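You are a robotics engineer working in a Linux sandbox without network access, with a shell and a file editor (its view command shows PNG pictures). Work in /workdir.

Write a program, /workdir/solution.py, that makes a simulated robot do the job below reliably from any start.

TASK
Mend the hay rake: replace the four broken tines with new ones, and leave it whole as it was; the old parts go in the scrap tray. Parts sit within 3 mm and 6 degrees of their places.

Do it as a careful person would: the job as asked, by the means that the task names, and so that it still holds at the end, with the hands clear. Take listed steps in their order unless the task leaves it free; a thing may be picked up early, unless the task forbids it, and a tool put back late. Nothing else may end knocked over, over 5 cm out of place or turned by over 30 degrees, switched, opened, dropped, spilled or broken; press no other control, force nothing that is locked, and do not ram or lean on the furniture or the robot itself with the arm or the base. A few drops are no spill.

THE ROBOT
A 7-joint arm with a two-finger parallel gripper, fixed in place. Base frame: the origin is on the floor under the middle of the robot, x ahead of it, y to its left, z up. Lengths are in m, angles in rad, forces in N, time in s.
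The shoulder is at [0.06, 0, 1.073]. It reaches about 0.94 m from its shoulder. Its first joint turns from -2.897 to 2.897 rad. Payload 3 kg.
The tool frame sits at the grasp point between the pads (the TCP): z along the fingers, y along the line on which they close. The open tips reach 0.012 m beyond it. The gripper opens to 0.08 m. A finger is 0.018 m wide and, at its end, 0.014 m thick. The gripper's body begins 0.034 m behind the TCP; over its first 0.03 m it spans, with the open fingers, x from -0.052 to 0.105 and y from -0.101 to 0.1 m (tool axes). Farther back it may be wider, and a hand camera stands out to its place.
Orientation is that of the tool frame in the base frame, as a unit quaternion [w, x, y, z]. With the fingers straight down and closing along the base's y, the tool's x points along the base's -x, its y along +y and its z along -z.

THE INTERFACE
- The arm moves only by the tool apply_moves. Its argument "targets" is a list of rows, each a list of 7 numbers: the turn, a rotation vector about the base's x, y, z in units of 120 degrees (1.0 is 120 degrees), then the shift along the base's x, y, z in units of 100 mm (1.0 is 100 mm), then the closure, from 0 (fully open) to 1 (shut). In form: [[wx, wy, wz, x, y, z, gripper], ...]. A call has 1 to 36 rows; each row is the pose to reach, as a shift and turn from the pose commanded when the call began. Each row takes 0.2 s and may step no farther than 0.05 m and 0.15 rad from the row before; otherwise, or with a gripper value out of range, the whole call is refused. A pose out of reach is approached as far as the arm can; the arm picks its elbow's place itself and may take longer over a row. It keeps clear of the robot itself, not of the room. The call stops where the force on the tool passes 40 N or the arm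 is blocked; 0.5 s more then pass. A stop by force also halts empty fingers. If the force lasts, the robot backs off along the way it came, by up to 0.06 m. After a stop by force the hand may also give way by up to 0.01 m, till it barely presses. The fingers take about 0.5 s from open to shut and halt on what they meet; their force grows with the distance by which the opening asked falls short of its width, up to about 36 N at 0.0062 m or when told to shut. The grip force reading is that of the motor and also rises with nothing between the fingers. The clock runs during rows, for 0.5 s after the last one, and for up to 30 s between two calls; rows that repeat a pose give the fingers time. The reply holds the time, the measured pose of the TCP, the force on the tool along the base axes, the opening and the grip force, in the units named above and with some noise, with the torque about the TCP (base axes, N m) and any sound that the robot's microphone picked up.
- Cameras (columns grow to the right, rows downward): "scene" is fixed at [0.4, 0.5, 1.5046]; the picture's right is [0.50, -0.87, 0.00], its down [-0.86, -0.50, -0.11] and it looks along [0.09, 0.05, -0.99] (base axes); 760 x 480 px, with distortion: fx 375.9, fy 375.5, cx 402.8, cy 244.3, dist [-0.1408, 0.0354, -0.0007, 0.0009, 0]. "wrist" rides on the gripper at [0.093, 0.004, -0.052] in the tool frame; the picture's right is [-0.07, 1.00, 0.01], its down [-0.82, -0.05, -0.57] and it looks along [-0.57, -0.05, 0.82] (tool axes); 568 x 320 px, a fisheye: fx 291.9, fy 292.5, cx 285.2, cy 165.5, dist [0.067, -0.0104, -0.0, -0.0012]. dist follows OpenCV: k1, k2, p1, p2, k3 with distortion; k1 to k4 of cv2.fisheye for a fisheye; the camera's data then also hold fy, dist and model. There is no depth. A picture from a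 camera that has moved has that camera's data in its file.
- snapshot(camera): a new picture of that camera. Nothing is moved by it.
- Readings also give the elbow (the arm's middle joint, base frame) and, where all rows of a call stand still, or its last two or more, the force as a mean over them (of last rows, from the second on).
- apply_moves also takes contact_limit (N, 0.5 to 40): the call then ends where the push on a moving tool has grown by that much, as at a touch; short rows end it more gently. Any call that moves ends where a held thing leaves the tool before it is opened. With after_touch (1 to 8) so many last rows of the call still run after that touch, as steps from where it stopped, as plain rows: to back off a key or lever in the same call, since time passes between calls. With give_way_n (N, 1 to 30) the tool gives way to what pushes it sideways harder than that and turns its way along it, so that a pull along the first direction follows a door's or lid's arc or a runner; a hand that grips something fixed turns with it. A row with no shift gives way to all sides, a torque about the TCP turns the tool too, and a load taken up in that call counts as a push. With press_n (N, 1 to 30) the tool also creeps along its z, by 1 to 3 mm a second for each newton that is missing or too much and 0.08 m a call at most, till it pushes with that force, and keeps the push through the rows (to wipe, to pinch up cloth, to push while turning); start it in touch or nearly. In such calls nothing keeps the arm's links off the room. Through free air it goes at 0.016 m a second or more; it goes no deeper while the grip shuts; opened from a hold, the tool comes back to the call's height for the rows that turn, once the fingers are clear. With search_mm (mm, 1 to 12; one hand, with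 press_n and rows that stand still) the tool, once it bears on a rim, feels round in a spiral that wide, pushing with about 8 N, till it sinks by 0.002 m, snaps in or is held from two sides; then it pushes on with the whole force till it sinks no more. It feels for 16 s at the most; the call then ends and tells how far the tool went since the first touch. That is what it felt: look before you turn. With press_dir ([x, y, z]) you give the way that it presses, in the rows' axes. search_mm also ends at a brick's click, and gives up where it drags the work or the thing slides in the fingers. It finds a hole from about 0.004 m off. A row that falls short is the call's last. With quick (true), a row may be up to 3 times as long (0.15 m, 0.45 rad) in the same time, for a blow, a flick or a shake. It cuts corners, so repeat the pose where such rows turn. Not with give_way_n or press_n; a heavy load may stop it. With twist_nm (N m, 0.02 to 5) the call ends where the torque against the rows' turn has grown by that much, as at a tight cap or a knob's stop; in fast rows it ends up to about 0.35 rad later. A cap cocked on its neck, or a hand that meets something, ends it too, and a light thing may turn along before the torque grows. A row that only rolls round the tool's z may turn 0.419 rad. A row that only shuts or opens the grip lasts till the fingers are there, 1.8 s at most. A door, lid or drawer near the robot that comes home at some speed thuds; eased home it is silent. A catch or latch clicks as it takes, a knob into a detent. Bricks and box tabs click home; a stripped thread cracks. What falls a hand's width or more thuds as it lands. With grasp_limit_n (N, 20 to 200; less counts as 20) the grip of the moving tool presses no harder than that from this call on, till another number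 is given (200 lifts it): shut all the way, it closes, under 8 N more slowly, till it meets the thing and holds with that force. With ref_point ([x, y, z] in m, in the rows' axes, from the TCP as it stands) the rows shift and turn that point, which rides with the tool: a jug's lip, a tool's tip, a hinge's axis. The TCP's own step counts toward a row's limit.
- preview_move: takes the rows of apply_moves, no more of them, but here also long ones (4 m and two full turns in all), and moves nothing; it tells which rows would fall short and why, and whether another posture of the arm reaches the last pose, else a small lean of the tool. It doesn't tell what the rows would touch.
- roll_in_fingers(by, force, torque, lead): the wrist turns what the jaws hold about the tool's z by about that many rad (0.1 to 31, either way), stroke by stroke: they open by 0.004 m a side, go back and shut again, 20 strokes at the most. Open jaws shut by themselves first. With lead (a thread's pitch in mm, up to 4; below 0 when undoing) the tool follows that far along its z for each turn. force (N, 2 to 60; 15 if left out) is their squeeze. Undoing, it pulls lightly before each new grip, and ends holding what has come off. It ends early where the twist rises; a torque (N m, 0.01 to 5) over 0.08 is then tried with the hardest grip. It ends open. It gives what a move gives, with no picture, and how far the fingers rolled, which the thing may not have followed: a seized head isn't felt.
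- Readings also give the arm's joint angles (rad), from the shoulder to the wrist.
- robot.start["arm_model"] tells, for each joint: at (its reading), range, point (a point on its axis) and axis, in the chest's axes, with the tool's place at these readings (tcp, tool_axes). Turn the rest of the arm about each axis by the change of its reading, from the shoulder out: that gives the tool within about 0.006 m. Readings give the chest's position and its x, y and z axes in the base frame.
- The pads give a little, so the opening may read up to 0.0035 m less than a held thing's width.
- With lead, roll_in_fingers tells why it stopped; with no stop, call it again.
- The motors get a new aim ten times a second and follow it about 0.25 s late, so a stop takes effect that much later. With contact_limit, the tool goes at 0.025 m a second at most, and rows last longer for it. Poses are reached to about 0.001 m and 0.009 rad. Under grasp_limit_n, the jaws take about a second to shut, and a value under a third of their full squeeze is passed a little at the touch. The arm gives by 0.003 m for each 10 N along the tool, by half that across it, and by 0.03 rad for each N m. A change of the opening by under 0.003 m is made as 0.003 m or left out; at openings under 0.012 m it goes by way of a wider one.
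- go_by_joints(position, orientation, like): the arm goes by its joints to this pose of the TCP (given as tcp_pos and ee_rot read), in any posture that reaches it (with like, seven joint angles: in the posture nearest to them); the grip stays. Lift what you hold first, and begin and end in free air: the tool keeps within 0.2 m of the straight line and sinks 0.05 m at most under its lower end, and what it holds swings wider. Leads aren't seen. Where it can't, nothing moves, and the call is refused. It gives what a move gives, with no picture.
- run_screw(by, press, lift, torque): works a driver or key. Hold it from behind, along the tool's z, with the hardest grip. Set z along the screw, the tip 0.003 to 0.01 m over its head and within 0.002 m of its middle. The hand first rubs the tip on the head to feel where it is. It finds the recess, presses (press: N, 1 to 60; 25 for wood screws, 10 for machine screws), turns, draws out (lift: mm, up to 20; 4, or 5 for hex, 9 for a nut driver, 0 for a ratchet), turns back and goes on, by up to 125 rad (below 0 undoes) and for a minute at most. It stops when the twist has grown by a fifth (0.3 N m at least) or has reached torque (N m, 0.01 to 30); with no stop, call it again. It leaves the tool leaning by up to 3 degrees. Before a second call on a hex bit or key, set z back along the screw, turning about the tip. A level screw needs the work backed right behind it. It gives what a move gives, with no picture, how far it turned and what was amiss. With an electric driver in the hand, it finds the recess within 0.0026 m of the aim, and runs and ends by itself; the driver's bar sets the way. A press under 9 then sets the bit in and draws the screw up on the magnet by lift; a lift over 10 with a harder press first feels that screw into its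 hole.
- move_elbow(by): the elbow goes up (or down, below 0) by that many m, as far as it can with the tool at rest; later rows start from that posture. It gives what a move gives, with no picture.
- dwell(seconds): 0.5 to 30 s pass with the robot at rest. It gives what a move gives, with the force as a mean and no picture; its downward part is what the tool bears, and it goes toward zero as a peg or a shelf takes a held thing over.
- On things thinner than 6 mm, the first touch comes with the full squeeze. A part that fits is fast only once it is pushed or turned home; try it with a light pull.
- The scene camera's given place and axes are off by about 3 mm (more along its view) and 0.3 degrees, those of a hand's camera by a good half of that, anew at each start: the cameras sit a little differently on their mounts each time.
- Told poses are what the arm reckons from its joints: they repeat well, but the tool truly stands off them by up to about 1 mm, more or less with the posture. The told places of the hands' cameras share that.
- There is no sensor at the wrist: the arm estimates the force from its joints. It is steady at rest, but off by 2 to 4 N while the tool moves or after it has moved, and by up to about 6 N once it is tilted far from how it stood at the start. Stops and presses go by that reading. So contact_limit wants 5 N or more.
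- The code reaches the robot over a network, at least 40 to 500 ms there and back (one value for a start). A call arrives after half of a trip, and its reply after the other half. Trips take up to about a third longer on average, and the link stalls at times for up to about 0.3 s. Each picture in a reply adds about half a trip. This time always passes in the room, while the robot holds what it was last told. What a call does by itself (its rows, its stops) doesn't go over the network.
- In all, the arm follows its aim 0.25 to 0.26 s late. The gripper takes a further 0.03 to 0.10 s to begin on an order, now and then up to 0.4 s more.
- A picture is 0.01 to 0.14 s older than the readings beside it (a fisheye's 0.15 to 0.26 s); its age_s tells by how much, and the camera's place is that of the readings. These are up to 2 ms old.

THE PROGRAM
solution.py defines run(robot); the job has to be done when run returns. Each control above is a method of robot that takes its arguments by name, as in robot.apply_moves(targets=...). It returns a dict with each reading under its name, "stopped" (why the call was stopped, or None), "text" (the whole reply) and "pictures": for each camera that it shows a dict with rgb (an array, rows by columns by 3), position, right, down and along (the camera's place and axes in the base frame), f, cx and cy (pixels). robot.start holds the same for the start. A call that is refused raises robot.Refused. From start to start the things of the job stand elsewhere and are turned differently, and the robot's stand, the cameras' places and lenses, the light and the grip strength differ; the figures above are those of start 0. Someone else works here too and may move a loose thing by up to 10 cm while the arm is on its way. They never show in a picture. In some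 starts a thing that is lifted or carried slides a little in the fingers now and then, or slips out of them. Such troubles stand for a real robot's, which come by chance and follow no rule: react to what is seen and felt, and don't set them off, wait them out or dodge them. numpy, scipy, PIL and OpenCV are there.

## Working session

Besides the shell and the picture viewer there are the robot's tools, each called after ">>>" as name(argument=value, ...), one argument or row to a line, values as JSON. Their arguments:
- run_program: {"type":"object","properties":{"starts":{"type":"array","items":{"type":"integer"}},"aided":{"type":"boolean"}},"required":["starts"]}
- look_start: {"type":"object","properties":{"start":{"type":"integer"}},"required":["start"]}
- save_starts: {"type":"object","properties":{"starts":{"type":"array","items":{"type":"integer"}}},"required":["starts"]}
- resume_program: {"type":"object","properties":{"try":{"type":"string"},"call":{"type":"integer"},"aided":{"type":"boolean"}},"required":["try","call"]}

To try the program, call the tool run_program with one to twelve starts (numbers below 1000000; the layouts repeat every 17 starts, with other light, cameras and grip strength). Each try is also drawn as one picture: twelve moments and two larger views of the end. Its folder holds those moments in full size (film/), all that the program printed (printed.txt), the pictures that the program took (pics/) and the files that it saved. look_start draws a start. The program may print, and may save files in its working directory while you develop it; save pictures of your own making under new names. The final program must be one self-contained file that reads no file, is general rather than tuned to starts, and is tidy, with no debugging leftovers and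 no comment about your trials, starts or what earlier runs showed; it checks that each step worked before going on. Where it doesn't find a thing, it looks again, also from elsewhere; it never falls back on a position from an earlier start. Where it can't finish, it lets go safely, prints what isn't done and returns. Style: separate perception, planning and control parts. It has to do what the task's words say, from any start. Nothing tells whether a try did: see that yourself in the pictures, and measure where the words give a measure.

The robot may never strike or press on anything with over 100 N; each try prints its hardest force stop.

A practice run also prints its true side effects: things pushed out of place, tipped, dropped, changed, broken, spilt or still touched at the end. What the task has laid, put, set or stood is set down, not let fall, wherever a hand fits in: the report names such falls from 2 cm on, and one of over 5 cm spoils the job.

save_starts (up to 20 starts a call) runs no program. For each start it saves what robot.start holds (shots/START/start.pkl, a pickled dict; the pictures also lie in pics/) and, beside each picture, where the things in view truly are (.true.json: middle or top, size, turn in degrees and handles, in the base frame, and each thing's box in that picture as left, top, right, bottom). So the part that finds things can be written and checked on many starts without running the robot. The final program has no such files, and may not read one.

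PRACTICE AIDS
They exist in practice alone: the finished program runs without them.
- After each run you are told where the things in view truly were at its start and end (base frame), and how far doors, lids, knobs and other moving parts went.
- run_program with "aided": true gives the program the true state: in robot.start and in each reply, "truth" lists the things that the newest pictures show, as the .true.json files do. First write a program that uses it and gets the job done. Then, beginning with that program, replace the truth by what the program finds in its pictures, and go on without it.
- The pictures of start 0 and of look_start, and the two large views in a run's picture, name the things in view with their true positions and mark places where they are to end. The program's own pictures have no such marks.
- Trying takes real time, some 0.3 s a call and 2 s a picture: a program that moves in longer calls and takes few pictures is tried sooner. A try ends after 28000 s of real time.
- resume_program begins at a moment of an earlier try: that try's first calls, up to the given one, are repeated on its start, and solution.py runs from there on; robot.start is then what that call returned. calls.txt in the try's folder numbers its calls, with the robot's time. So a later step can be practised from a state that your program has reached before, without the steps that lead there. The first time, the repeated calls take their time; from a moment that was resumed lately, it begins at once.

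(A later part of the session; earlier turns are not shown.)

```bash
cd /workdir && cat build.sh && wc -l src/*.py && cat src/a_head.py src/d_ctrl.py src/e_job.py src/z_dbg.py
```

```text
#!/bin/bash
cd /workdir
if [ "$1" = final ]; then cat src/[a-e]_*.py | grep -v '#DBG' > solution.py; else cat src/[a-e]_*.py $2 src/z_dbg.py > solution.py; fi
python3 -c "import solution"
  100 src/a_head.py
  370 src/b_perc.py
  305 src/c_plan.py
  111 src/d_ctrl.py
  237 src/e_job.py
   59 src/z_dbg.py
 1182 total
"""Mend the hay rake: pull the broken tines, lay them in the scrap tray, press new ones in.

The file has four parts: perception (pictures -> places), planning (places -> poses of the
hand), control (poses -> calls of the robot) and the job, which strings them together.
"""
from dataclasses import dataclass, field, replace

import cv2
import numpy as np
from scipy.ndimage import gaussian_filter1d, uniform_filter1d
from scipy.optimize import least_squares
from scipy.spatial.transform import Rotation

# Sizes of the parts (m) for a rake whose seats are PITCH apart; all scale with the measured pitch.
SEATS, PITCH = 12, 0.040
SPARES, SPARE_PITCH = 4, 0.0429
BAR_SIZE = (0.510, 0.030, 0.036)
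BLOCK_SIZE = (0.180, 0.042, 0.024)
TINE_LENGTH, TINE_RADIUS = 0.1005, 0.006
TENON_LENGTH, TENON_RADIUS = 0.016, 0.0044
STUB_LENGTH, STUB_SOLID = 0.062, 0.050      # with and without its splinters
SPARE_FOOT = 0.0065                         # a spare's foot over the table
TRAY_FLOOR, TRAY_RIM = 0.004, 0.030
LEAFLET_HEIGHT, LEAFLET_LEAN = 0.26, np.radians(22)
BENCH_HEIGHT = 0.745                        # where the search begins; the true height is measured

UP = np.array([0.0, 0.0, 1.0])


class Trouble(Exception):
    """A step did not work."""


class Slipped(Trouble):
    """The held part has left the fingers."""


def unit(v):
    return v / np.linalg.norm(v, axis=-1, keepdims=True)


def heading(angle):
    return np.array([np.cos(angle), np.sin(angle), 0.0])


def bearing(v):
    return np.arctan2(v[1], v[0])


def wrap(angle):
    return (angle + np.pi) % (2 * np.pi) - np.pi


def at_height(point, z):
    return np.array([point[0], point[1], z])


def tine_radius(height, scale):
    """Radius of a whole tine at these heights over its foot."""
    stations = [0, TENON_LENGTH, TENON_LENGTH + 0.001, 0.074, 0.088, TINE_LENGTH]
    radii = [TENON_RADIUS, TENON_RADIUS, TINE_RADIUS, 0.0057, 0.0045, 0.0017]
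    return scale * np.interp(np.asarray(height) / scale, stations, radii)


@dataclass
class Pose:
    """A place and attitude of the tool in the base frame."""
    p: np.ndarray
    R: np.ndarray

    def shifted(self, by):
        return Pose(self.p + by, self.R)

    def to_base(self, points):
        return points @ self.R.T + self.p

    def to_tool(self, points):
        return (points - self.p) @ self.R


@dataclass
class Row:
    """A row of upright seats; `centre` is its middle at the level of the tines' feet."""
    centre: np.ndarray
    angle: float
    pitch: float
    count: int

    @property
    def along(self):
        return heading(self.angle)

    @property
    def across(self):
        return heading(self.angle + np.pi / 2)

    def seat(self, i):
        return self.centre + (i - (self.count - 1) / 2) * self.pitch * self.along




# ======================================================================================
# Control
# ======================================================================================

class Arm:
    """Moves the robot and keeps its latest readings."""

    def __init__(self, robot):
        self.robot, self.reply = robot, robot.start
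        self.closure = float(np.clip(1 - self.opening / WIDE, 0, 1))
        self.held = None
        self.sounds = ""
        self.mount = np.zeros(6)
        picture = robot.start["pictures"]["wrist"]
        self.camera = (self.pose.to_tool(np.array(picture["position"])), np.array(picture["along"]) @ self.pose.R)

    @property
    def pose(self):
        w, x, y, z = self.reply["ee_rot"]
        return Pose(np.array(self.reply["tcp_pos"], float), Rotation.from_quat([x, y, z, w]).as_matrix())

    @property
    def opening(self):
        return self.reply["width"]

    @property
    def force(self):
        return np.array(self.reply.get("mean force", self.reply["contact_force"]), float)

    def look(self):
        picture = self.robot.snapshot(camera="wrist")["pictures"]["wrist"]
        return View(picture, self.pose, self.opening, self.mount)

    def follow(self, poses, **limits):
        """Goes through the poses, a row each. Tells whether something stopped the hand."""
        for first in range(0, len(poses), 36):
            here = self.pose
            rows = [[*(Rotation.from_matrix(pose.R @ here.R.T).as_rotvec() / np.radians(120)).tolist(),
                     *((pose.p - here.p) / 0.1).tolist(), self.closure] for pose in poses[first:first + 36]]
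            self.reply = self.robot.apply_moves(targets=rows, **limits)
            self.sounds += str(self.reply.get("heard", ""))
            stopped = self.reply["stopped"]
            if self.held and stopped:
                self.reply = self.robot.dwell(seconds=0.5)
                self.sounds += str(self.reply.get("heard", ""))
            if self.held and self.opening < 0.003:
                raise Slipped("the part slipped out of the fingers")
            if stopped:
                return True
        return False

    def rest(self):
        self.follow([self.pose])

    def move(self, goal, step=0.035):
        """Goes straight to `goal` through free air."""
        self.sweep(between(self.pose, goal, step))

    def sweep(self, way):
        if self.follow(way) or np.linalg.norm(self.pose.p - way[-1].p) > 0.008:
            raise Trouble("the hand did not get where it should")

    def shift(self, by, step=0.002, **limits):
        return self.follow(between(self.pose, self.pose.shifted(by), step), **limits)

    def feel(self, by):
        """Shifts slowly; tells whether the hand or its load touched something."""
        return self.shift(by, contact_limit=6)

    def steer_down(self, point, target, heights):
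        """Lowers a point of the tool frame through these heights over `target`, trimming its aim.

        The joints stick a little, so the aim is trimmed on the way rather than at rest.
        """
        for i, height in enumerate(heights):
            miss = target + height * UP - self.pose.to_base(point)
            if self.shift(miss * (1, 1, 1) if i == 0 else miss * (0.8, 0.8, 1), step=0.004, contact_limit=8):
                return True
        return False

    def open(self, opening):
        self.held = None
        if abs(1 - opening / WIDE - self.closure) > 1e-6:
            self.closure = 1 - opening / WIDE
            self.rest()

    def grip(self, part):
        """Shuts the fingers on a part and notes how it sits in them."""
        self.closure = 1.0
        self.rest()
        self.rest()
        if not 0.006 < self.opening < 0.015:
            self.open(NARROW)
            raise Trouble("the fingers did not find the part")
        held = part.in_tool(self.pose)
        self.held = replace(held, foot=held.foot * (1, 0, 1), axis=unit(held.axis * (1, 0, 1)))

    def press_home(self):
        """Pushes down, a little harder each time, till the part snaps in; then eases off."""
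        self.sounds = ""
        idle = self.force * (0, 0, 0)
        for _ in range(16):
            push = self.force - idle
            if "snap" in self.sounds or np.linalg.norm(push) > 34:
                break
            if self.shift(at_height(0.0001 * push, -0.002 if push[2] < 26 else -0.001), step=0.001):
                break
        self.shift(0.0003 * max(self.force[2] - 2, 0) * UP)
        return "snap" in self.sounds


# ======================================================================================
# The job
# ======================================================================================

class Job:
    def __init__(self, robot):
        self.arm = Arm(robot)
        self.site = None
        self.scrapped = 0

    # ---- getting about and looking

    def hover(self, goal):
        """Goes over the tines to straight above `goal`."""
        arm = self.arm
        way = plan_route(self.site, arm.pose, goal, arm.opening, arm.held)
        if way[0].p[2] - arm.pose.p[2] > 0.004:
            arm.move(way[0], step=0.02)
        arm.sweep(way[1:])

    def withdraw(self):
        arm = self.arm
        above = raised(arm.pose, self.site.tips + 0.013, WIDE, arm.held)
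        if above.p[2] - arm.pose.p[2] > 0.004:
            arm.move(above, step=0.015)

    def look_at(self, target, yaw, distance, lean=0.0, roll=0.0):
        arm = self.arm
        pose = plan_look(self.site, arm.camera, target, yaw, distance, lean, roll)
        self.withdraw()
        if not arm.held:
            arm.open(WIDE)
        self.hover(pose)
        pose = raised(pose, self.site.tips + 0.012, arm.opening, arm.held)
        if arm.pose.p[2] - pose.p[2] > 0.01:
            arm.move(pose)
        arm.rest()
        return arm.look()

    def look_down_on(self, target, distance):
        return self.look_at(target, bearing(target - SHOULDER), distance, lean=-0.5)

    def find_rake(self):
        """Looks round from high up, to both sides of where the hand is, till the rake is found."""
        arm = self.arm
        height = BENCH_HEIGHT + 0.41
        ahead = bearing(arm.pose.p - SHOULDER)
        arm.open(WIDE)
        for swing in np.radians([0, -25, 25, -50, 50, -75, 75, -100, 12, -12, 37, -37]):
            yaw = ahead + swing
            if abs(yaw) > 2.0:
                continue
            arm.move(Pose(at_height(arm.pose.p, height), arm.pose.R))
            arm.move(Pose(at_height(SHOULDER + 0.58 * heading(yaw), height), attitude(yaw, -0.3)))
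            arm.rest()
            if self.close_in_on_rake(arm.look()):
                return
        raise Trouble("the rake is nowhere to be seen")

    def close_in_on_rake(self, view):
        level = BENCH_HEIGHT + BAR_SIZE[2] - TENON_LENGTH
        score, centre, angle = find_plank(view, BAR_SIZE, level)
        if score < 0.22:
            return False
        self.site = Site(Row(centre + 0.2 * UP, angle, PITCH, SEATS), ["empty"] * SEATS)
        view = self.look_at(centre, angle + np.pi / 2, 0.5, lean=-0.4)
        score, centre, angle = find_plank(view, BAR_SIZE, level)
        if score < 0.3:
            return False
        rough = Row(centre, angle, PITCH, SEATS)
        self.site = Site(replace(rough, centre=centre + 0.02 * UP), ["whole"] * SEATS,
                         find_leaflet(view, rough, BENCH_HEIGHT))
        front = angle + np.pi / 2
        views = [self.look_at(rough.seat(i) + 0.06 * UP, front + swing, 0.21, roll=roll)
                 for i, swing, roll in ((2, 0.85, 0), (2, -0.85, 0), (5.5, 0, 0.4), (5.5, 0, -0.4),
                                        (9, 0.85, 0), (9, -0.85, 0))]
        rake = fit_rake(views, rough, self.arm.mount)
        if rake is None:
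            self.arm.mount[:] = 0
            return False
        whole = [(tine_evidence(views, rake.seat(i), rake.pitch / PITCH) or 0) > TINE_SEEN
                 for i in range(-1, SEATS + 1)]
        off = int(whole[-1]) - int(whole[0])    # a tine beyond an end: the row was counted one off
        rake = replace(rake, centre=rake.centre + off * rake.pitch * rake.along)
        self.site = Site(rake, ["whole" if there else "stub" for there in whole[1 + off:1 + off + SEATS]])
        self.site.leaflet = find_leaflet(view, rake, self.site.table)
        self.site.tray = find_tray(view, self.site.table)[0]
        self.overview = view
        return self.site.seats.count("stub") == SPARES

    def places_to_search(self, last):
        """Where a thing was last seen, then spots all along the front of the rake."""
        rake = self.site.rake
        spots = [at_height(rake.centre + s * rake.along - t * rake.across, self.site.table)
                 for t in (0.15, 0.28) for s in (0.0, 0.25, -0.25)]
        return spots if last is None else [at_height(last.centre, self.site.table)] + spots

    def find_tray(self):
        site = self.site
        for spot in self.places_to_search(site.tray):
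            for distance in (0.3, 0.33):
                view = self.look_down_on(spot, distance)
                tray, all_seen = find_tray(view, site.table)
                if tray is None:
                    break
                if all_seen and np.linalg.norm(tray.centre - spot) < 0.05:
                    site.tray = tray
                    return view
                spot = tray.centre
        raise Trouble("the tray is nowhere to be seen")

    def look_round(self, target, row, distance):
        """Two views of a place in a row, a right angle apart."""
        front = row.angle + np.pi / 2
        return [self.look_at(target + 0.055 * UP, front + swing, distance) for swing in (-0.78, 0.78)]

    def find_block(self):
        site, rake = self.site, self.site.rake

        def in_front(points):
            d = points - rake.centre
            return (((d @ rake.across < -0.035) | (np.abs(d @ rake.along) > 0.28)) & (np.abs(d @ rake.along) < 0.62))

        for spot in self.places_to_search(site.block):
            view = self.look_down_on(spot, 0.4)
            score, centre, angle = find_plank(view, BLOCK_SIZE, site.table + 0.018, in_front)
            if score < 0.35:
                continue
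            block = Row(at_height(centre, site.table + SPARE_FOOT * site.scale), angle, SPARE_PITCH * site.scale, SPARES)
            views = self.look_round(block.centre, block, 0.21)
            block = match_row(views + [view], block, site.scale, range(SPARES), turn=0.15, stretch=0.0)
            spares = [i for i in range(SPARES) if (tine_evidence(views, block.seat(i), site.scale) or 0) > TINE_SEEN]
            if spares:
                site.block, site.spares = block, spares
                return
        raise Trouble("no new tine is to be seen")

    # ---- the steps of the repair

    def take(self, part, pose):
        """Comes down on a part and grips it."""
        arm = self.arm
        arm.open(NARROW)
        if arm.steer_down(np.zeros(3), pose.p, np.array([0.8, 0.6, 0.3, 0]) * (arm.pose.p[2] - pose.p[2])):
            raise Trouble("something is in the way of the fingers")
        arm.grip(part)

    def pull_stub(self, seat):
        arm, site = self.arm, self.site
        pose = plan_stub_grip(site, seat)
        self.hover(pose)
        self.take(Part(False, site.rake.seat(seat), UP, STUB_LENGTH * site.scale), pose)
        if arm.shift(0.03 * UP):
            arm.open(NARROW)
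            raise Trouble(f"the stub in seat {seat + 1} does not come out")
        site.seats[seat] = "empty"
        self.withdraw()

    def scrap(self):
        arm, site = self.arm, self.site
        self.find_tray()
        pose = plan_laying(site, arm.held, self.scrapped % 4)
        self.hover(pose)
        arm.move(pose.shifted(0.04 * UP))
        arm.feel(pose.p - 0.001 * UP - arm.pose.p)
        arm.open(NARROW)
        self.scrapped += 1
        view = self.find_tray()
        stubs_in_tray(view, site.tray, site.scale)

    def take_spare(self, seat):
        arm, site = self.arm, self.site
        for _ in range(3):
            spare = max(site.spares, key=lambda i: site.block.seat(i) @ site.rake.across)
            foot = site.block.seat(spare)
            foot = locate_tine(self.look_round(foot, site.block, 0.16), foot, site.scale)
            if foot is not None:
                break
            self.find_block()
        else:
            raise Trouble("the new tine is not where it seemed to be")
        pose = plan_spare_grip(site, foot, seat)
        self.hover(pose)
        self.take(Part(True, foot, UP, TINE_LENGTH * site.scale), pose)
        site.spares.remove(spare)
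        arm.shift(0.025 * UP, step=0.003)
        self.withdraw()

    def seat_tine(self, seat):
        arm, site = self.arm, self.site
        mouth = site.mouth(seat)
        self.hover(plan_seating(site, site.rake.seat(seat), arm.held))
        arm.move(arm.pose.shifted(mouth + 0.035 * UP - arm.pose.to_base(arm.held.foot)), step=0.015)
        arm.steer_down(arm.held.foot, mouth, [0.025])
        arm.rest()
        view = arm.look()
        tine = arm.held.in_base(arm.pose)
        find_foot(view, tine.foot, tine.axis, site.scale)
        hole = find_hole(view, mouth, site.scale)
        if hole is not None:
            mouth = view.on_level(hole, mouth[2])
        ring = [np.zeros(3)] + [0.0014 * heading(a) for a in np.arange(6) * np.pi / 3]
        for offset in ring:
            arm.steer_down(arm.held.foot, mouth + offset, [0.011, 0.008, 0.0055, 0.003])
            arm.feel(-0.023 * UP)
            depth = mouth[2] - arm.pose.to_base(arm.held.foot)[2]
            print('peck', np.round(offset * 1000, 1), 'depth %.1f' % (depth * 1000), 'foot-mouth', np.round((arm.pose.to_base(arm.held.foot) - mouth) @ arm.pose.R * 1000, 1)[:2])  #DBG
            if depth > 0.009:
                break
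            arm.shift(0.014 * UP, step=0.007)
        else:
            raise Trouble(f"the tine does not find seat {seat + 1}")
        if not arm.press_home():
            print("no snap")
        arm.open(NARROW)
        site.seats[seat] = "whole"
        self.withdraw()

    def mend(self):
        self.find_rake()
        self.find_block()
        site = self.site
        broken = [i for i, state in enumerate(site.seats) if state == "stub"]
        for seat in broken:
            for other in range(seat, SEATS):
                if site.seats[other] != "stub":
                    break
                self.pull_stub(other)
                self.scrap()
            self.take_spare(seat)
            self.seat_tine(seat)


def run(robot):
    Job(robot).mend()


# ---------------- development only ----------------
import pickle as _pk, time as _tm, traceback as _tb
_LOG=[];_TXT=[]
np.set_printoptions(precision=4,suppress=True,linewidth=200)
def _say(*a): _TXT.append(' '.join(str(x) for x in a))
def _fmt(x):
    if isinstance(x,Pose):
        t,y=tilt_and_yaw(x);return 'Pose(%s yaw %.0f tilt %.0f)'%(x.p,np.degrees(y),np.degrees(np.linalg.norm(t)))
    if isinstance(x,View): return 'V%d'%x.idx
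    if isinstance(x,(Site,Job,Arm)) or callable(x): return ''
    if isinstance(x,(list,tuple)): return '['+','.join(_fmt(y) for y in x[:8])+']'
    if isinstance(x,np.ndarray) and x.size>8: return 'arr%s'%(x.shape,)
    if isinstance(x,(float,np.floating)): return '%.4f'%x
    if hasattr(x,'__dataclass_fields__'): return type(x).__name__+'('+' '.join(_fmt(getattr(x,k)) for k in x.__dataclass_fields__)+')'
    return str(x)
def _trace(f,name,pre=False):
    def g(*a,**k):
        if pre: _say('>>',name,*[_fmt(x) for x in a])
        t=_tm.process_time()
        try: r=f(*a,**k)
        except Trouble as e:
            _say('!!',name,repr(e)); raise
        if not pre: _say('  =',name,*[_fmt(x) for x in a],'->',_fmt(r),'(%.1fs)'%(_tm.process_time()-t))
        if name=='find_hole' and r is not None: _say('  hole-lattice',np.round((a[0].on_level(r,a[1][2])-a[1])@a[0].pose.R*1000,2))
        return r
    return g
for _n in list(globals()):
    if _n.startswith(('find_','locate_','fit_','stubs_in','plan_')) and _n not in('plan_route','plan_look'): globals()[_n]=_trace(globals()[_n],_n)
for _n,_f in list(vars(Job).items()):
    if callable(_f) and _n not in ('__init__','hover','withdraw','look_at','look_down_on','look_round','places_to_search'): setattr(Job,_n,_trace(_f,_n,True))
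_vi=View.__init__
def _vinit(self,picture,pose,opening,mount,*a):
    _vi(self,picture,pose,opening,mount,*a);self.idx=len(_LOG);_LOG.append(dict(pic=picture,p=pose.p,R=pose.R,w=opening,mount=mount,held=vars(a[0]) if a and a[0] else None))
View.__init__=_vinit
class _Proxy:
    def __init__(s,r): s._r=r;s.start=r.start;s.Refused=r.Refused;s.n=0
    def __getattr__(s,name):
        def f(**k):
            l=getattr(s._r,name)(**k);s.n+=1
            if name=='snapshot': _say('   #%d snap V%d'%(s.n,len(_LOG)))
            elif 'tcp_pos' in l:
                _say('   #%d'%s.n,name[:5],len(k.get('targets',[])),l['clock'],l['tcp_pos'],'F',l['contact_force'],'w',l['width'],'q',np.round(l['joint angles'],1),l.get('heard',''),('STOP '+str(l['stopped'])[:130]) if l['stopped'] else '')
            return l
        return f
_run=run;_print=print
def print(*a):
    _say('PRINT',*a)
    if not str(a[0]).startswith(('peck','dbg')): _print(*a)
def run(robot):
    p=_Proxy(robot)
    try: _run(p)
    except Exception: _say(_tb.format_exc());_print('CRASH',_tb.format_exc()[-300:])
    _print('pecks',sum(t.startswith('PRINT peck') for t in _TXT),'snaps',sum(' snap ' in t and 'snap V' not in t and t.startswith('   #') for t in _TXT),'troubles',sorted(set(t.split(' ',2)[2] for t in _TXT if t.startswith('!!'))))
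    open('trace.txt','w').write('\n'.join(_TXT)+'\n')
    for l in _LOG:
        l['pic']=dict(l['pic']);l['pic']['rgb']=cv2.imencode('.png',l['pic']['rgb'])[1]
    _pk.dump(_LOG,open('log.pkl','wb'))
```

```bash
cd /workdir && cat src/b_perc.py
```

```text
# ======================================================================================
# Perception
# ======================================================================================

TINE_SEEN = 0.48    # outline score from which a tine counts as there


class View:
    """A picture of the wrist camera (a fisheye), taken with the tool at `pose`.

    `mount` is the error of the camera's told place, as a shift and a turn in the tool frame.
    All views share that array, so a calibration corrects them all.
    """

    def __init__(self, picture, pose, opening, mount):
        self.pose, self.mount = pose, mount
        self.told_place = np.array(picture["position"], float)
        self.told_axes = np.array([picture["right"], picture["down"], picture["along"]], float)
        self.focal = np.array([picture["f"], picture["fy"]])
        self.middle = np.array([picture["cx"], picture["cy"]])
        self.lens = np.r_[np.array(picture["dist"], float)[::-1], 1.0]
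        self.rgb = cv2.GaussianBlur(np.asarray(picture["rgb"], np.float32), (0, 0), 0.6)
        self.free = self._mask_hand(opening)

    @property
    def place(self):
        return self.told_place + self.pose.R @ self.mount[:3]

    @property
    def axes(self):
        return self.told_axes @ cv2.Rodrigues(self.pose.R @ self.mount[3:])[0].T

    def project(self, points):
        q = (np.asarray(points) - self.place) @ self.axes.T
        r = np.hypot(q[..., 0], q[..., 1]) + 1e-12
        angle = np.minimum(np.arctan2(r, q[..., 2]), 1.4)
        bent = angle * np.polyval(self.lens, angle ** 2)
        return q[..., :2] * (bent / r)[..., None] * self.focal + self.middle

    def ray(self, pixels):
        m = (np.asarray(pixels, float) - self.middle) / self.focal
        angle = bent = np.linalg.norm(m, axis=-1, keepdims=True) + 1e-12
        for _ in range(8):
            angle = bent / np.polyval(self.lens, angle ** 2)
        return np.concatenate([m * np.sin(angle) / bent, np.cos(angle)], -1) @ self.axes

    def on_level(self, pixels, z):
        d = self.ray(pixels)
        return self.place + d * (z - self.place[2]) / np.minimum(d[..., 2:], -1e-3)

    def sample(self, points):
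        """Colours at a 2-D array of points, and which of them the picture shows."""
        uv = self.project(points).astype(np.float32)
        colours = cv2.remap(self.rgb, uv, None, cv2.INTER_LINEAR, borderMode=cv2.BORDER_REPLICATE)
        return colours, cv2.remap(self.free, uv, None, cv2.INTER_NEAREST) > 0

    def _mask_hand(self, opening):
        free = np.ones(self.rgb.shape[:2], np.uint8)
        for low, high in finger_boxes(opening) + [PALM]:
            ticks = np.linspace(np.subtract(low, 0.002), np.add(high, 0.002), 5)
            grid = np.stack(np.meshgrid(*ticks.T), -1)
            for j in range(4):
                outline = self.project(self.pose.to_base(grid[j:j + 2].reshape(-1, 3)))
                cv2.fillConvexPoly(free, cv2.convexHull(outline.astype(np.int32)), 0)
        return free


def tones(rgb):
    """Log brightness and two colour contrasts: differences in them don't depend on exposure."""
    r, g, b = np.moveaxis(np.log(rgb + 12.0), -1, 0)
    return np.stack([g, 2 * (r - g), 2 * (g - b)], -1)


def level_grid(centre, angle, half_length, half_width, step):
    """Level points round `centre`; the columns run along `angle`."""
    s = np.arange(-half_length, half_length + step / 2, step)
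    t = np.arange(-half_width, half_width + step / 2, step)
    return centre + s[None, :, None] * heading(angle) + t[:, None, None] * heading(angle + np.pi / 2)


def peak(positions, scores):
    """Place (between the samples) and height of the highest score."""
    i = int(np.argmax(scores))
    if 0 < i < len(scores) - 1:
        a, b, c = scores[i - 1:i + 2]
        return positions[i] + (positions[1] - positions[0]) * (a - c) / (2 * (a - 2 * b + c) - 1e-12), b
    return positions[i], scores[i]


def find_plank(view, size, z, allowed=None):
    """The best match of a pale wooden plank on the darker table: (score, centre, angle)."""
    step, half = 0.004, 0.56
    middle = at_height(view.place, z)
    piece = size[0] / 5
    best = (0.0, middle, 0.0)
    for angle in np.radians(np.arange(0, 180, 1.5)):
        grid = level_grid(middle, angle, half, half, step)
        rgb, seen = view.sample(grid)
        wood = np.log(np.maximum(np.minimum(rgb[..., 0], rgb[..., 1]) - 0.5 * rgb[..., 2], 0) + 10)
        lengthwise = np.ones((1, 7))    # wipes out the tines and clamps that cross the plank
        wood = cv2.morphologyEx(cv2.morphologyEx(wood, cv2.MORPH_OPEN, lengthwise), cv2.MORPH_CLOSE, lengthwise)
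        if allowed is not None:
            seen &= allowed(grid)

        def patch(image, length, width):
            return cv2.blur(image, (int(length / step) | 1, int(width / step) | 1))

        def beside(image, along, across):
            return np.roll(image, (-round(across / step), -round(along / step)), (0, 1))

        inner = patch(np.where(seen, wood, 0), piece, 0.7 * size[1])
        side = patch(wood, piece, 0.012)
        gap = size[1] / 2 + 0.015
        ridge = np.tanh(inner - np.maximum(beside(side, 0, gap), beside(side, 0, -gap)))
        pieces = np.stack([beside(ridge, k * piece, 0) for k in range(-2, 3)])
        end = patch(wood, 0.02, 0.7 * size[1])
        ends = sum(np.tanh(beside(end, sign * (size[0] / 2 - 0.014), 0)
                           - beside(end, sign * (size[0] / 2 + 0.014), 0)) for sign in (1, -1))
        score = 0.4 * pieces.mean(0) + 0.4 * pieces.min(0) + 0.1 * ends
        score[np.linalg.norm(grid - middle, axis=-1) > half - size[0] / 2 - 0.03] = 0
        spot = np.unravel_index(np.argmax(score), score.shape)
        if score[spot] > best[0]:
            best = (float(score[spot]), grid[spot], angle)
    score, centre, angle = best
    return score, centre, angle if heading(angle + np.pi / 2) @ centre > 0 else angle - np.pi


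def rod_match(view, foot, axis, heights, radii, reach):
    """How well a rod's two outlines show, for sideways shifts of the rod of up to `reach`.

    Returns (sideways direction, shifts, scores from 0 to 1), or None if too little is in view.
    """
    step = 0.0002
    spine = foot + heights[:, None] * axis
    side = unit(np.cross(axis, foot - view.place))
    n, margin = round(reach / step), round(0.009 / step)
    rgb, seen = view.sample(spine[:, None] + np.arange(-n - margin, n + margin + 1)[:, None] * step * side)
    rows = seen[:, n:n + 2 * margin + 1].all(1)
    pixels = view.project(spine[rows])
    if rows.mean() < 0.4 or np.linalg.norm(pixels[-1] - pixels[0]) < 8:
        return None
    pixel = np.linalg.norm(spine.mean(0) - view.place) / view.focal[0] / step
    slope = gaussian_filter1d(uniform_filter1d(tones(rgb), 5, axis=0), 0.6 * pixel, axis=1, order=1)
    edge = np.linalg.norm(slope, axis=-1) * pixel * seen
    edge = (edge / (edge + 0.12))[rows]
    columns = margin + np.arange(2 * n + 1)
    width = np.round(radii[rows] / step).astype(int)[:, None]
    left, right = (np.take_along_axis(edge, columns + sign * width, 1) for sign in (-1, 1))
    return side, np.arange(-n, n + 1) * step, np.sqrt(left * right).mean(0)


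def tine_match(view, foot, scale, reach, span=(0.030, 0.090), axis=UP):
    heights = np.linspace(*span, 40) * scale
    return rod_match(view, foot, axis, heights, tine_radius(heights, scale), reach)


def match_row(views, row, scale, seats, turn, stretch):
    """Shifts, turns and stretches a roughly known row till its tines lie on the outlines seen."""
    shifts = np.arange(-0.018, 0.0181, 0.001)
    lever = (row.count - 1) / 2 * row.pitch
    turns = np.linspace(-turn, turn, 2 * round(turn * lever / 0.001) + 1)
    stretches = np.linspace(-stretch, stretch, 2 * round(stretch * lever / 0.001) + 1)
    ds, dt, da, dk = np.meshgrid(shifts, shifts, turns, stretches, indexing="ij", sparse=True)
    total = np.zeros((len(shifts), len(shifts), len(turns), len(stretches)))
    for view in views:
        for i in seats:
            match = tine_match(view, row.seat(i), scale, 0.035)
            if match:
                side, offsets, scores = match
                arm = (row.seat(i) - row.centre) @ row.along
                sideways = (ds + arm * dk) * (side @ row.along) + (dt + arm * da) * (side @ row.across)
                total += np.interp(sideways, offsets, gaussian_filter1d(scores ** 2, 5))
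    a, b, c, d = np.unravel_index(np.argmax(total), total.shape)
    return Row(row.centre + shifts[a] * row.along + shifts[b] * row.across,
               row.angle + turns[c], row.pitch * (1 + stretches[d]), row.count)


def tine_evidence(views, foot, scale):
    """How clearly the upper half of a whole tine shows over this seat (0 to 1), or None."""
    matches = [tine_match(view, foot, scale, 0.002, span=(0.066, 0.092)) for view in views]
    scores = [match[2].max() for match in matches if match]
    return float(np.mean(scores)) if scores else None


def tip_match(view, foot, scale, reach):
    """How well a tine's end shows if it is raised by up to `reach`: (rises, scores), or None."""
    step = 0.0004
    rises = np.arange(-reach, reach, step)
    away = unit(at_height(foot - view.place, 0))
    far_edge = foot + TINE_LENGTH * scale * UP + tine_radius(TINE_LENGTH, 1) * away
    across = np.linspace(-0.001, 0.001, 5)[:, None] * np.cross(UP, away)
    rgb, seen = view.sample(far_edge + rises[:, None, None] * UP + across)
    pixel = 1 / np.linalg.norm(view.project(far_edge + step * UP) - view.project(far_edge))
    if not seen.all() or pixel * step > 0.0015:
        return None
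    slope = gaussian_filter1d(tones(rgb).mean(1), 0.6 * pixel, axis=0, order=1)
    edge = np.linalg.norm(slope, axis=-1) * pixel
    return rises, edge / (edge + 0.12)


def fit_rake(views, rough, mount):
    """Fits the rake's row of seats and the camera's mount (in place) to the views together."""
    rake = match_row(views, rough, 1.0, range(SEATS), turn=0.04, stretch=0.06)
    scale = rake.pitch / PITCH
    tips = [tip_match(view, rake.seat(i), scale, 0.022) for view in views for i in range(SEATS)]
    tips = [tip for tip in tips if tip]
    if not tips:
        return None
    rise, _ = peak(tips[0][0], gaussian_filter1d(sum(scores ** 2 for _, scores in tips), 3))
    rake = replace(rake, centre=rake.centre + rise * UP)

    for reach in (0.004, 0.002):
        scale = rake.pitch / PITCH
        sightings = []
        for i in range(SEATS):
            if (tine_evidence(views, rake.seat(i), scale) or 0) < TINE_SEEN:
                continue
            for view in views:
                foot = rake.seat(i)
                match = tine_match(view, foot, scale, reach)
                if match and match[2].max() > 0.3:
                    foot = foot + peak(*match[1:])[0] * match[0]
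                    sightings.append((view, i, False, view.project(foot + 0.06 * UP)))
                    tip = tip_match(view, foot, scale, 2 * reach)
                    if tip and tip[1].max() > 0.4:
                        top = foot + (TINE_LENGTH * scale + peak(*tip)[0]) * UP
                        sightings.append((view, i, True, view.project(top)))
        if len(sightings) < 20:
            return None

        def misses(x):
            row = Row(x[:3], x[3], x[4], SEATS)
            mount[:] = x[5:]
            errors = []
            for view, i, is_tip, pixel in sightings:
                ray = view.ray(pixel)
                normal = unit(np.cross(UP, ray))
                top = row.seat(i) + TINE_LENGTH * row.pitch / PITCH * UP - view.place
                errors.append(top @ np.cross(ray, normal) / 0.0005 if is_tip else top @ normal / 0.00025)
            return np.r_[errors, mount[:3] / 0.0015, mount[3:] / 0.003]

        fit = least_squares(misses, np.r_[rake.centre, rake.angle, rake.pitch, mount],
                            loss="soft_l1", x_scale=0.001)
        rake = Row(fit.x[:3], fit.x[3], fit.x[4], SEATS)
        errors = misses(fit.x)
    return rake if np.median(np.abs(errors)) < 2 else None


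@dataclass
class Tray:
    """`centre` is on the table; the long sides run along `angle`."""
    centre: np.ndarray
    angle: float
    length: float
    width: float

    def holds(self, point, margin=0.0):
        d = point - self.centre
        return ((np.abs(d @ heading(self.angle)) < self.length / 2 + margin)
                & (np.abs(d @ heading(self.angle + np.pi / 2)) < self.width / 2 + margin))


def is_blue(rgb):
    return (rgb[..., 2] > 1.25 * rgb[..., 0] + 3) & (rgb[..., 2] > 1.08 * rgb[..., 1])


def find_tray(view, table):
    """The blue tray, or None. The second value tells whether all of its rim is in view."""
    step = 0.002
    grid = level_grid(at_height(view.place, table + TRAY_RIM), 0.0, 0.6, 0.6, step)
    rgb, seen = view.sample(grid)
    blue = cv2.morphologyEx((is_blue(rgb) & seen).astype(np.uint8), cv2.MORPH_OPEN, np.ones((2, 2)))
    blue = cv2.morphologyEx(blue, cv2.MORPH_CLOSE, np.ones((9, 9)))
    outlines = cv2.findContours(blue, cv2.RETR_EXTERNAL, cv2.CHAIN_APPROX_NONE)[0]
    for outline in sorted(outlines, key=cv2.contourArea, reverse=True)[:3]:
        columns, rows = outline[:, 0].T
        corners = cv2.boxPoints(cv2.minAreaRect(grid[rows, columns, :2].astype(np.float32)))
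        short, long = sorted((corners[1] - corners[0], corners[2] - corners[1]), key=np.linalg.norm)
        tray = Tray(at_height(corners.mean(0), table), bearing(long), np.linalg.norm(long), np.linalg.norm(short))
        if 0.07 < tray.width < 0.20 and 0.10 < tray.length < 0.27:
            return tray, bool(cv2.erode(seen.astype(np.uint8), np.ones((5, 5)))[rows, columns].mean() > 0.88)
    return None, False


def find_leaflet(view, rake, table):
    """Points on the table along the lower edge of the leaflet behind the rake."""
    step = 0.003
    base = at_height(rake.centre, table)
    grid = level_grid(base + 0.14 * rake.across, rake.angle, 0.36, 0.105, step)
    rgb, seen = view.sample(grid)
    front, front_seen = view.sample(level_grid(base - 0.04 * rake.across, rake.angle, 0.25, 0.01, step))
    if not front_seen.any():
        return np.zeros((0, 3))
    darkest = rgb.min(-1)
    paper = seen & (darkest > np.median(front[front_seen].min(-1)) + 35) & (darkest > 0.5 * rgb.max(-1))
    paper = cv2.morphologyEx(paper.astype(np.uint8), cv2.MORPH_CLOSE, np.ones((3, 3)))
    paper = cv2.morphologyEx(paper, cv2.MORPH_OPEN, np.ones((9, 9)), borderType=cv2.BORDER_CONSTANT, borderValue=0)
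    columns = np.flatnonzero(paper.any(0))[::3]
    return grid[paper.argmax(0)[columns], columns]


def locate_tine(views, foot, scale):
    """Where the upright tine near `foot` stands, from views in different directions, or None."""
    sides, offsets = [], []
    for view in views:
        match = tine_match(view, foot, scale, 0.007, span=(0.026, 0.085))
        if match and match[2].max() > TINE_SEEN:
            sides.append(match[0][:2])
            offsets.append(peak(*match[1:])[0])
    if len(sides) < 2 or np.linalg.svd(sides, compute_uv=False)[1] < 0.4:
        return None
    shift = np.linalg.lstsq(sides, offsets, rcond=None)[0]
    foot = foot + at_height(shift, 0)
    if np.abs(sides @ shift - offsets).max() > 0.0015 or (tine_evidence(views, foot, scale) or 0) < TINE_SEEN:
        return None
    return foot


def find_hole(view, mouth, scale):
    """The pixel in the middle of the dark, empty seat near `mouth`, or None."""
    step = 0.00025
    grid = level_grid(mouth, 0.0, 0.011, 0.011, step)
    rgb, seen = view.sample(grid)
    distance = np.linalg.norm(grid - mouth, axis=-1)
    if not seen[distance < 0.008].all():
        return None
    grey = rgb[..., 1]
    wood, dark = np.median(grey[distance > 0.007]), np.percentile(grey[distance < 0.006], 8)
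    if dark > 0.55 * wood:
        return None
    _, labels, stats, _ = cv2.connectedComponentsWithStats((grey < 0.62 * wood + 0.38 * dark).astype(np.uint8))
    blob = np.argmax(np.bincount(labels[distance < 0.006], minlength=2)[1:]) + 1
    if not 0.6 < stats[blob, cv2.CC_STAT_AREA] * step ** 2 / (np.pi * (TENON_RADIUS * scale) ** 2) < 1.8:
        return None
    return view.project(grid[labels == blob].mean(0))


def find_foot(view, foot, axis, scale):
    """How far the held tine's foot seems to have moved along its axis, or None."""
    step, reach = 0.0004, 0.022
    radius = TENON_RADIUS * scale
    side = unit(np.cross(axis, foot - view.place))
    rises = np.arange(-reach - 0.008, reach + 0.008, step)
    spine = foot + rises[:, None] * axis + radius * np.cross(axis, side)
    rgb, _ = view.sample(spine[:, None] + np.linspace(-0.007, 0.007, 29)[:, None] * side)
    strip = tones(rgb)
    middle, left, right = strip[:, 12:17].mean(1), strip[:, :2].mean(1), strip[:, -2:].mean(1)
    stands_out = np.sqrt(np.linalg.norm(middle - left, axis=-1) * np.linalg.norm(middle - right, axis=-1))
    stands_out = uniform_filter1d(stands_out / (stands_out + 0.2), 12)
    edge = 2 * np.linalg.norm(gaussian_filter1d(middle, 1.3, axis=0, order=1), axis=-1)
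    scores = edge / (edge + 0.12) + np.roll(stands_out, -12) - np.roll(stands_out, 12)
    inside = np.abs(rises) < reach
    rise, score = peak(rises[inside], scores[inside])
    return rise if score > 0.6 else None


def stubs_in_tray(view, tray, scale):
    """How many stubs' worth of the tray's floor is covered."""
    step = 0.001
    grid = level_grid(tray.centre + (TRAY_FLOOR + TINE_RADIUS) * UP, tray.angle,
                      tray.length / 2 + 0.02, tray.width / 2 + 0.02, step)
    rgb, seen = view.sample(grid)
    blue = (is_blue(rgb) & seen).astype(np.uint8)
    if not blue.any():
        return 0.0
    inside = cv2.fillConvexPoly(np.zeros_like(blue), cv2.convexHull(cv2.findNonZero(blue)), 1)
    blueness = np.log((rgb[..., 2] + 12) / (rgb[..., 0] + 12))
    covered = (blueness < 0.4 * np.median(blueness[blue > 0])) & seen & (cv2.erode(inside, np.ones((7, 7))) > 0)
    covered = cv2.morphologyEx(covered.astype(np.uint8), cv2.MORPH_OPEN, np.ones((4, 4)))
    return covered.sum() * step ** 2 / (2 * TINE_RADIUS * STUB_SOLID * scale ** 2)
```

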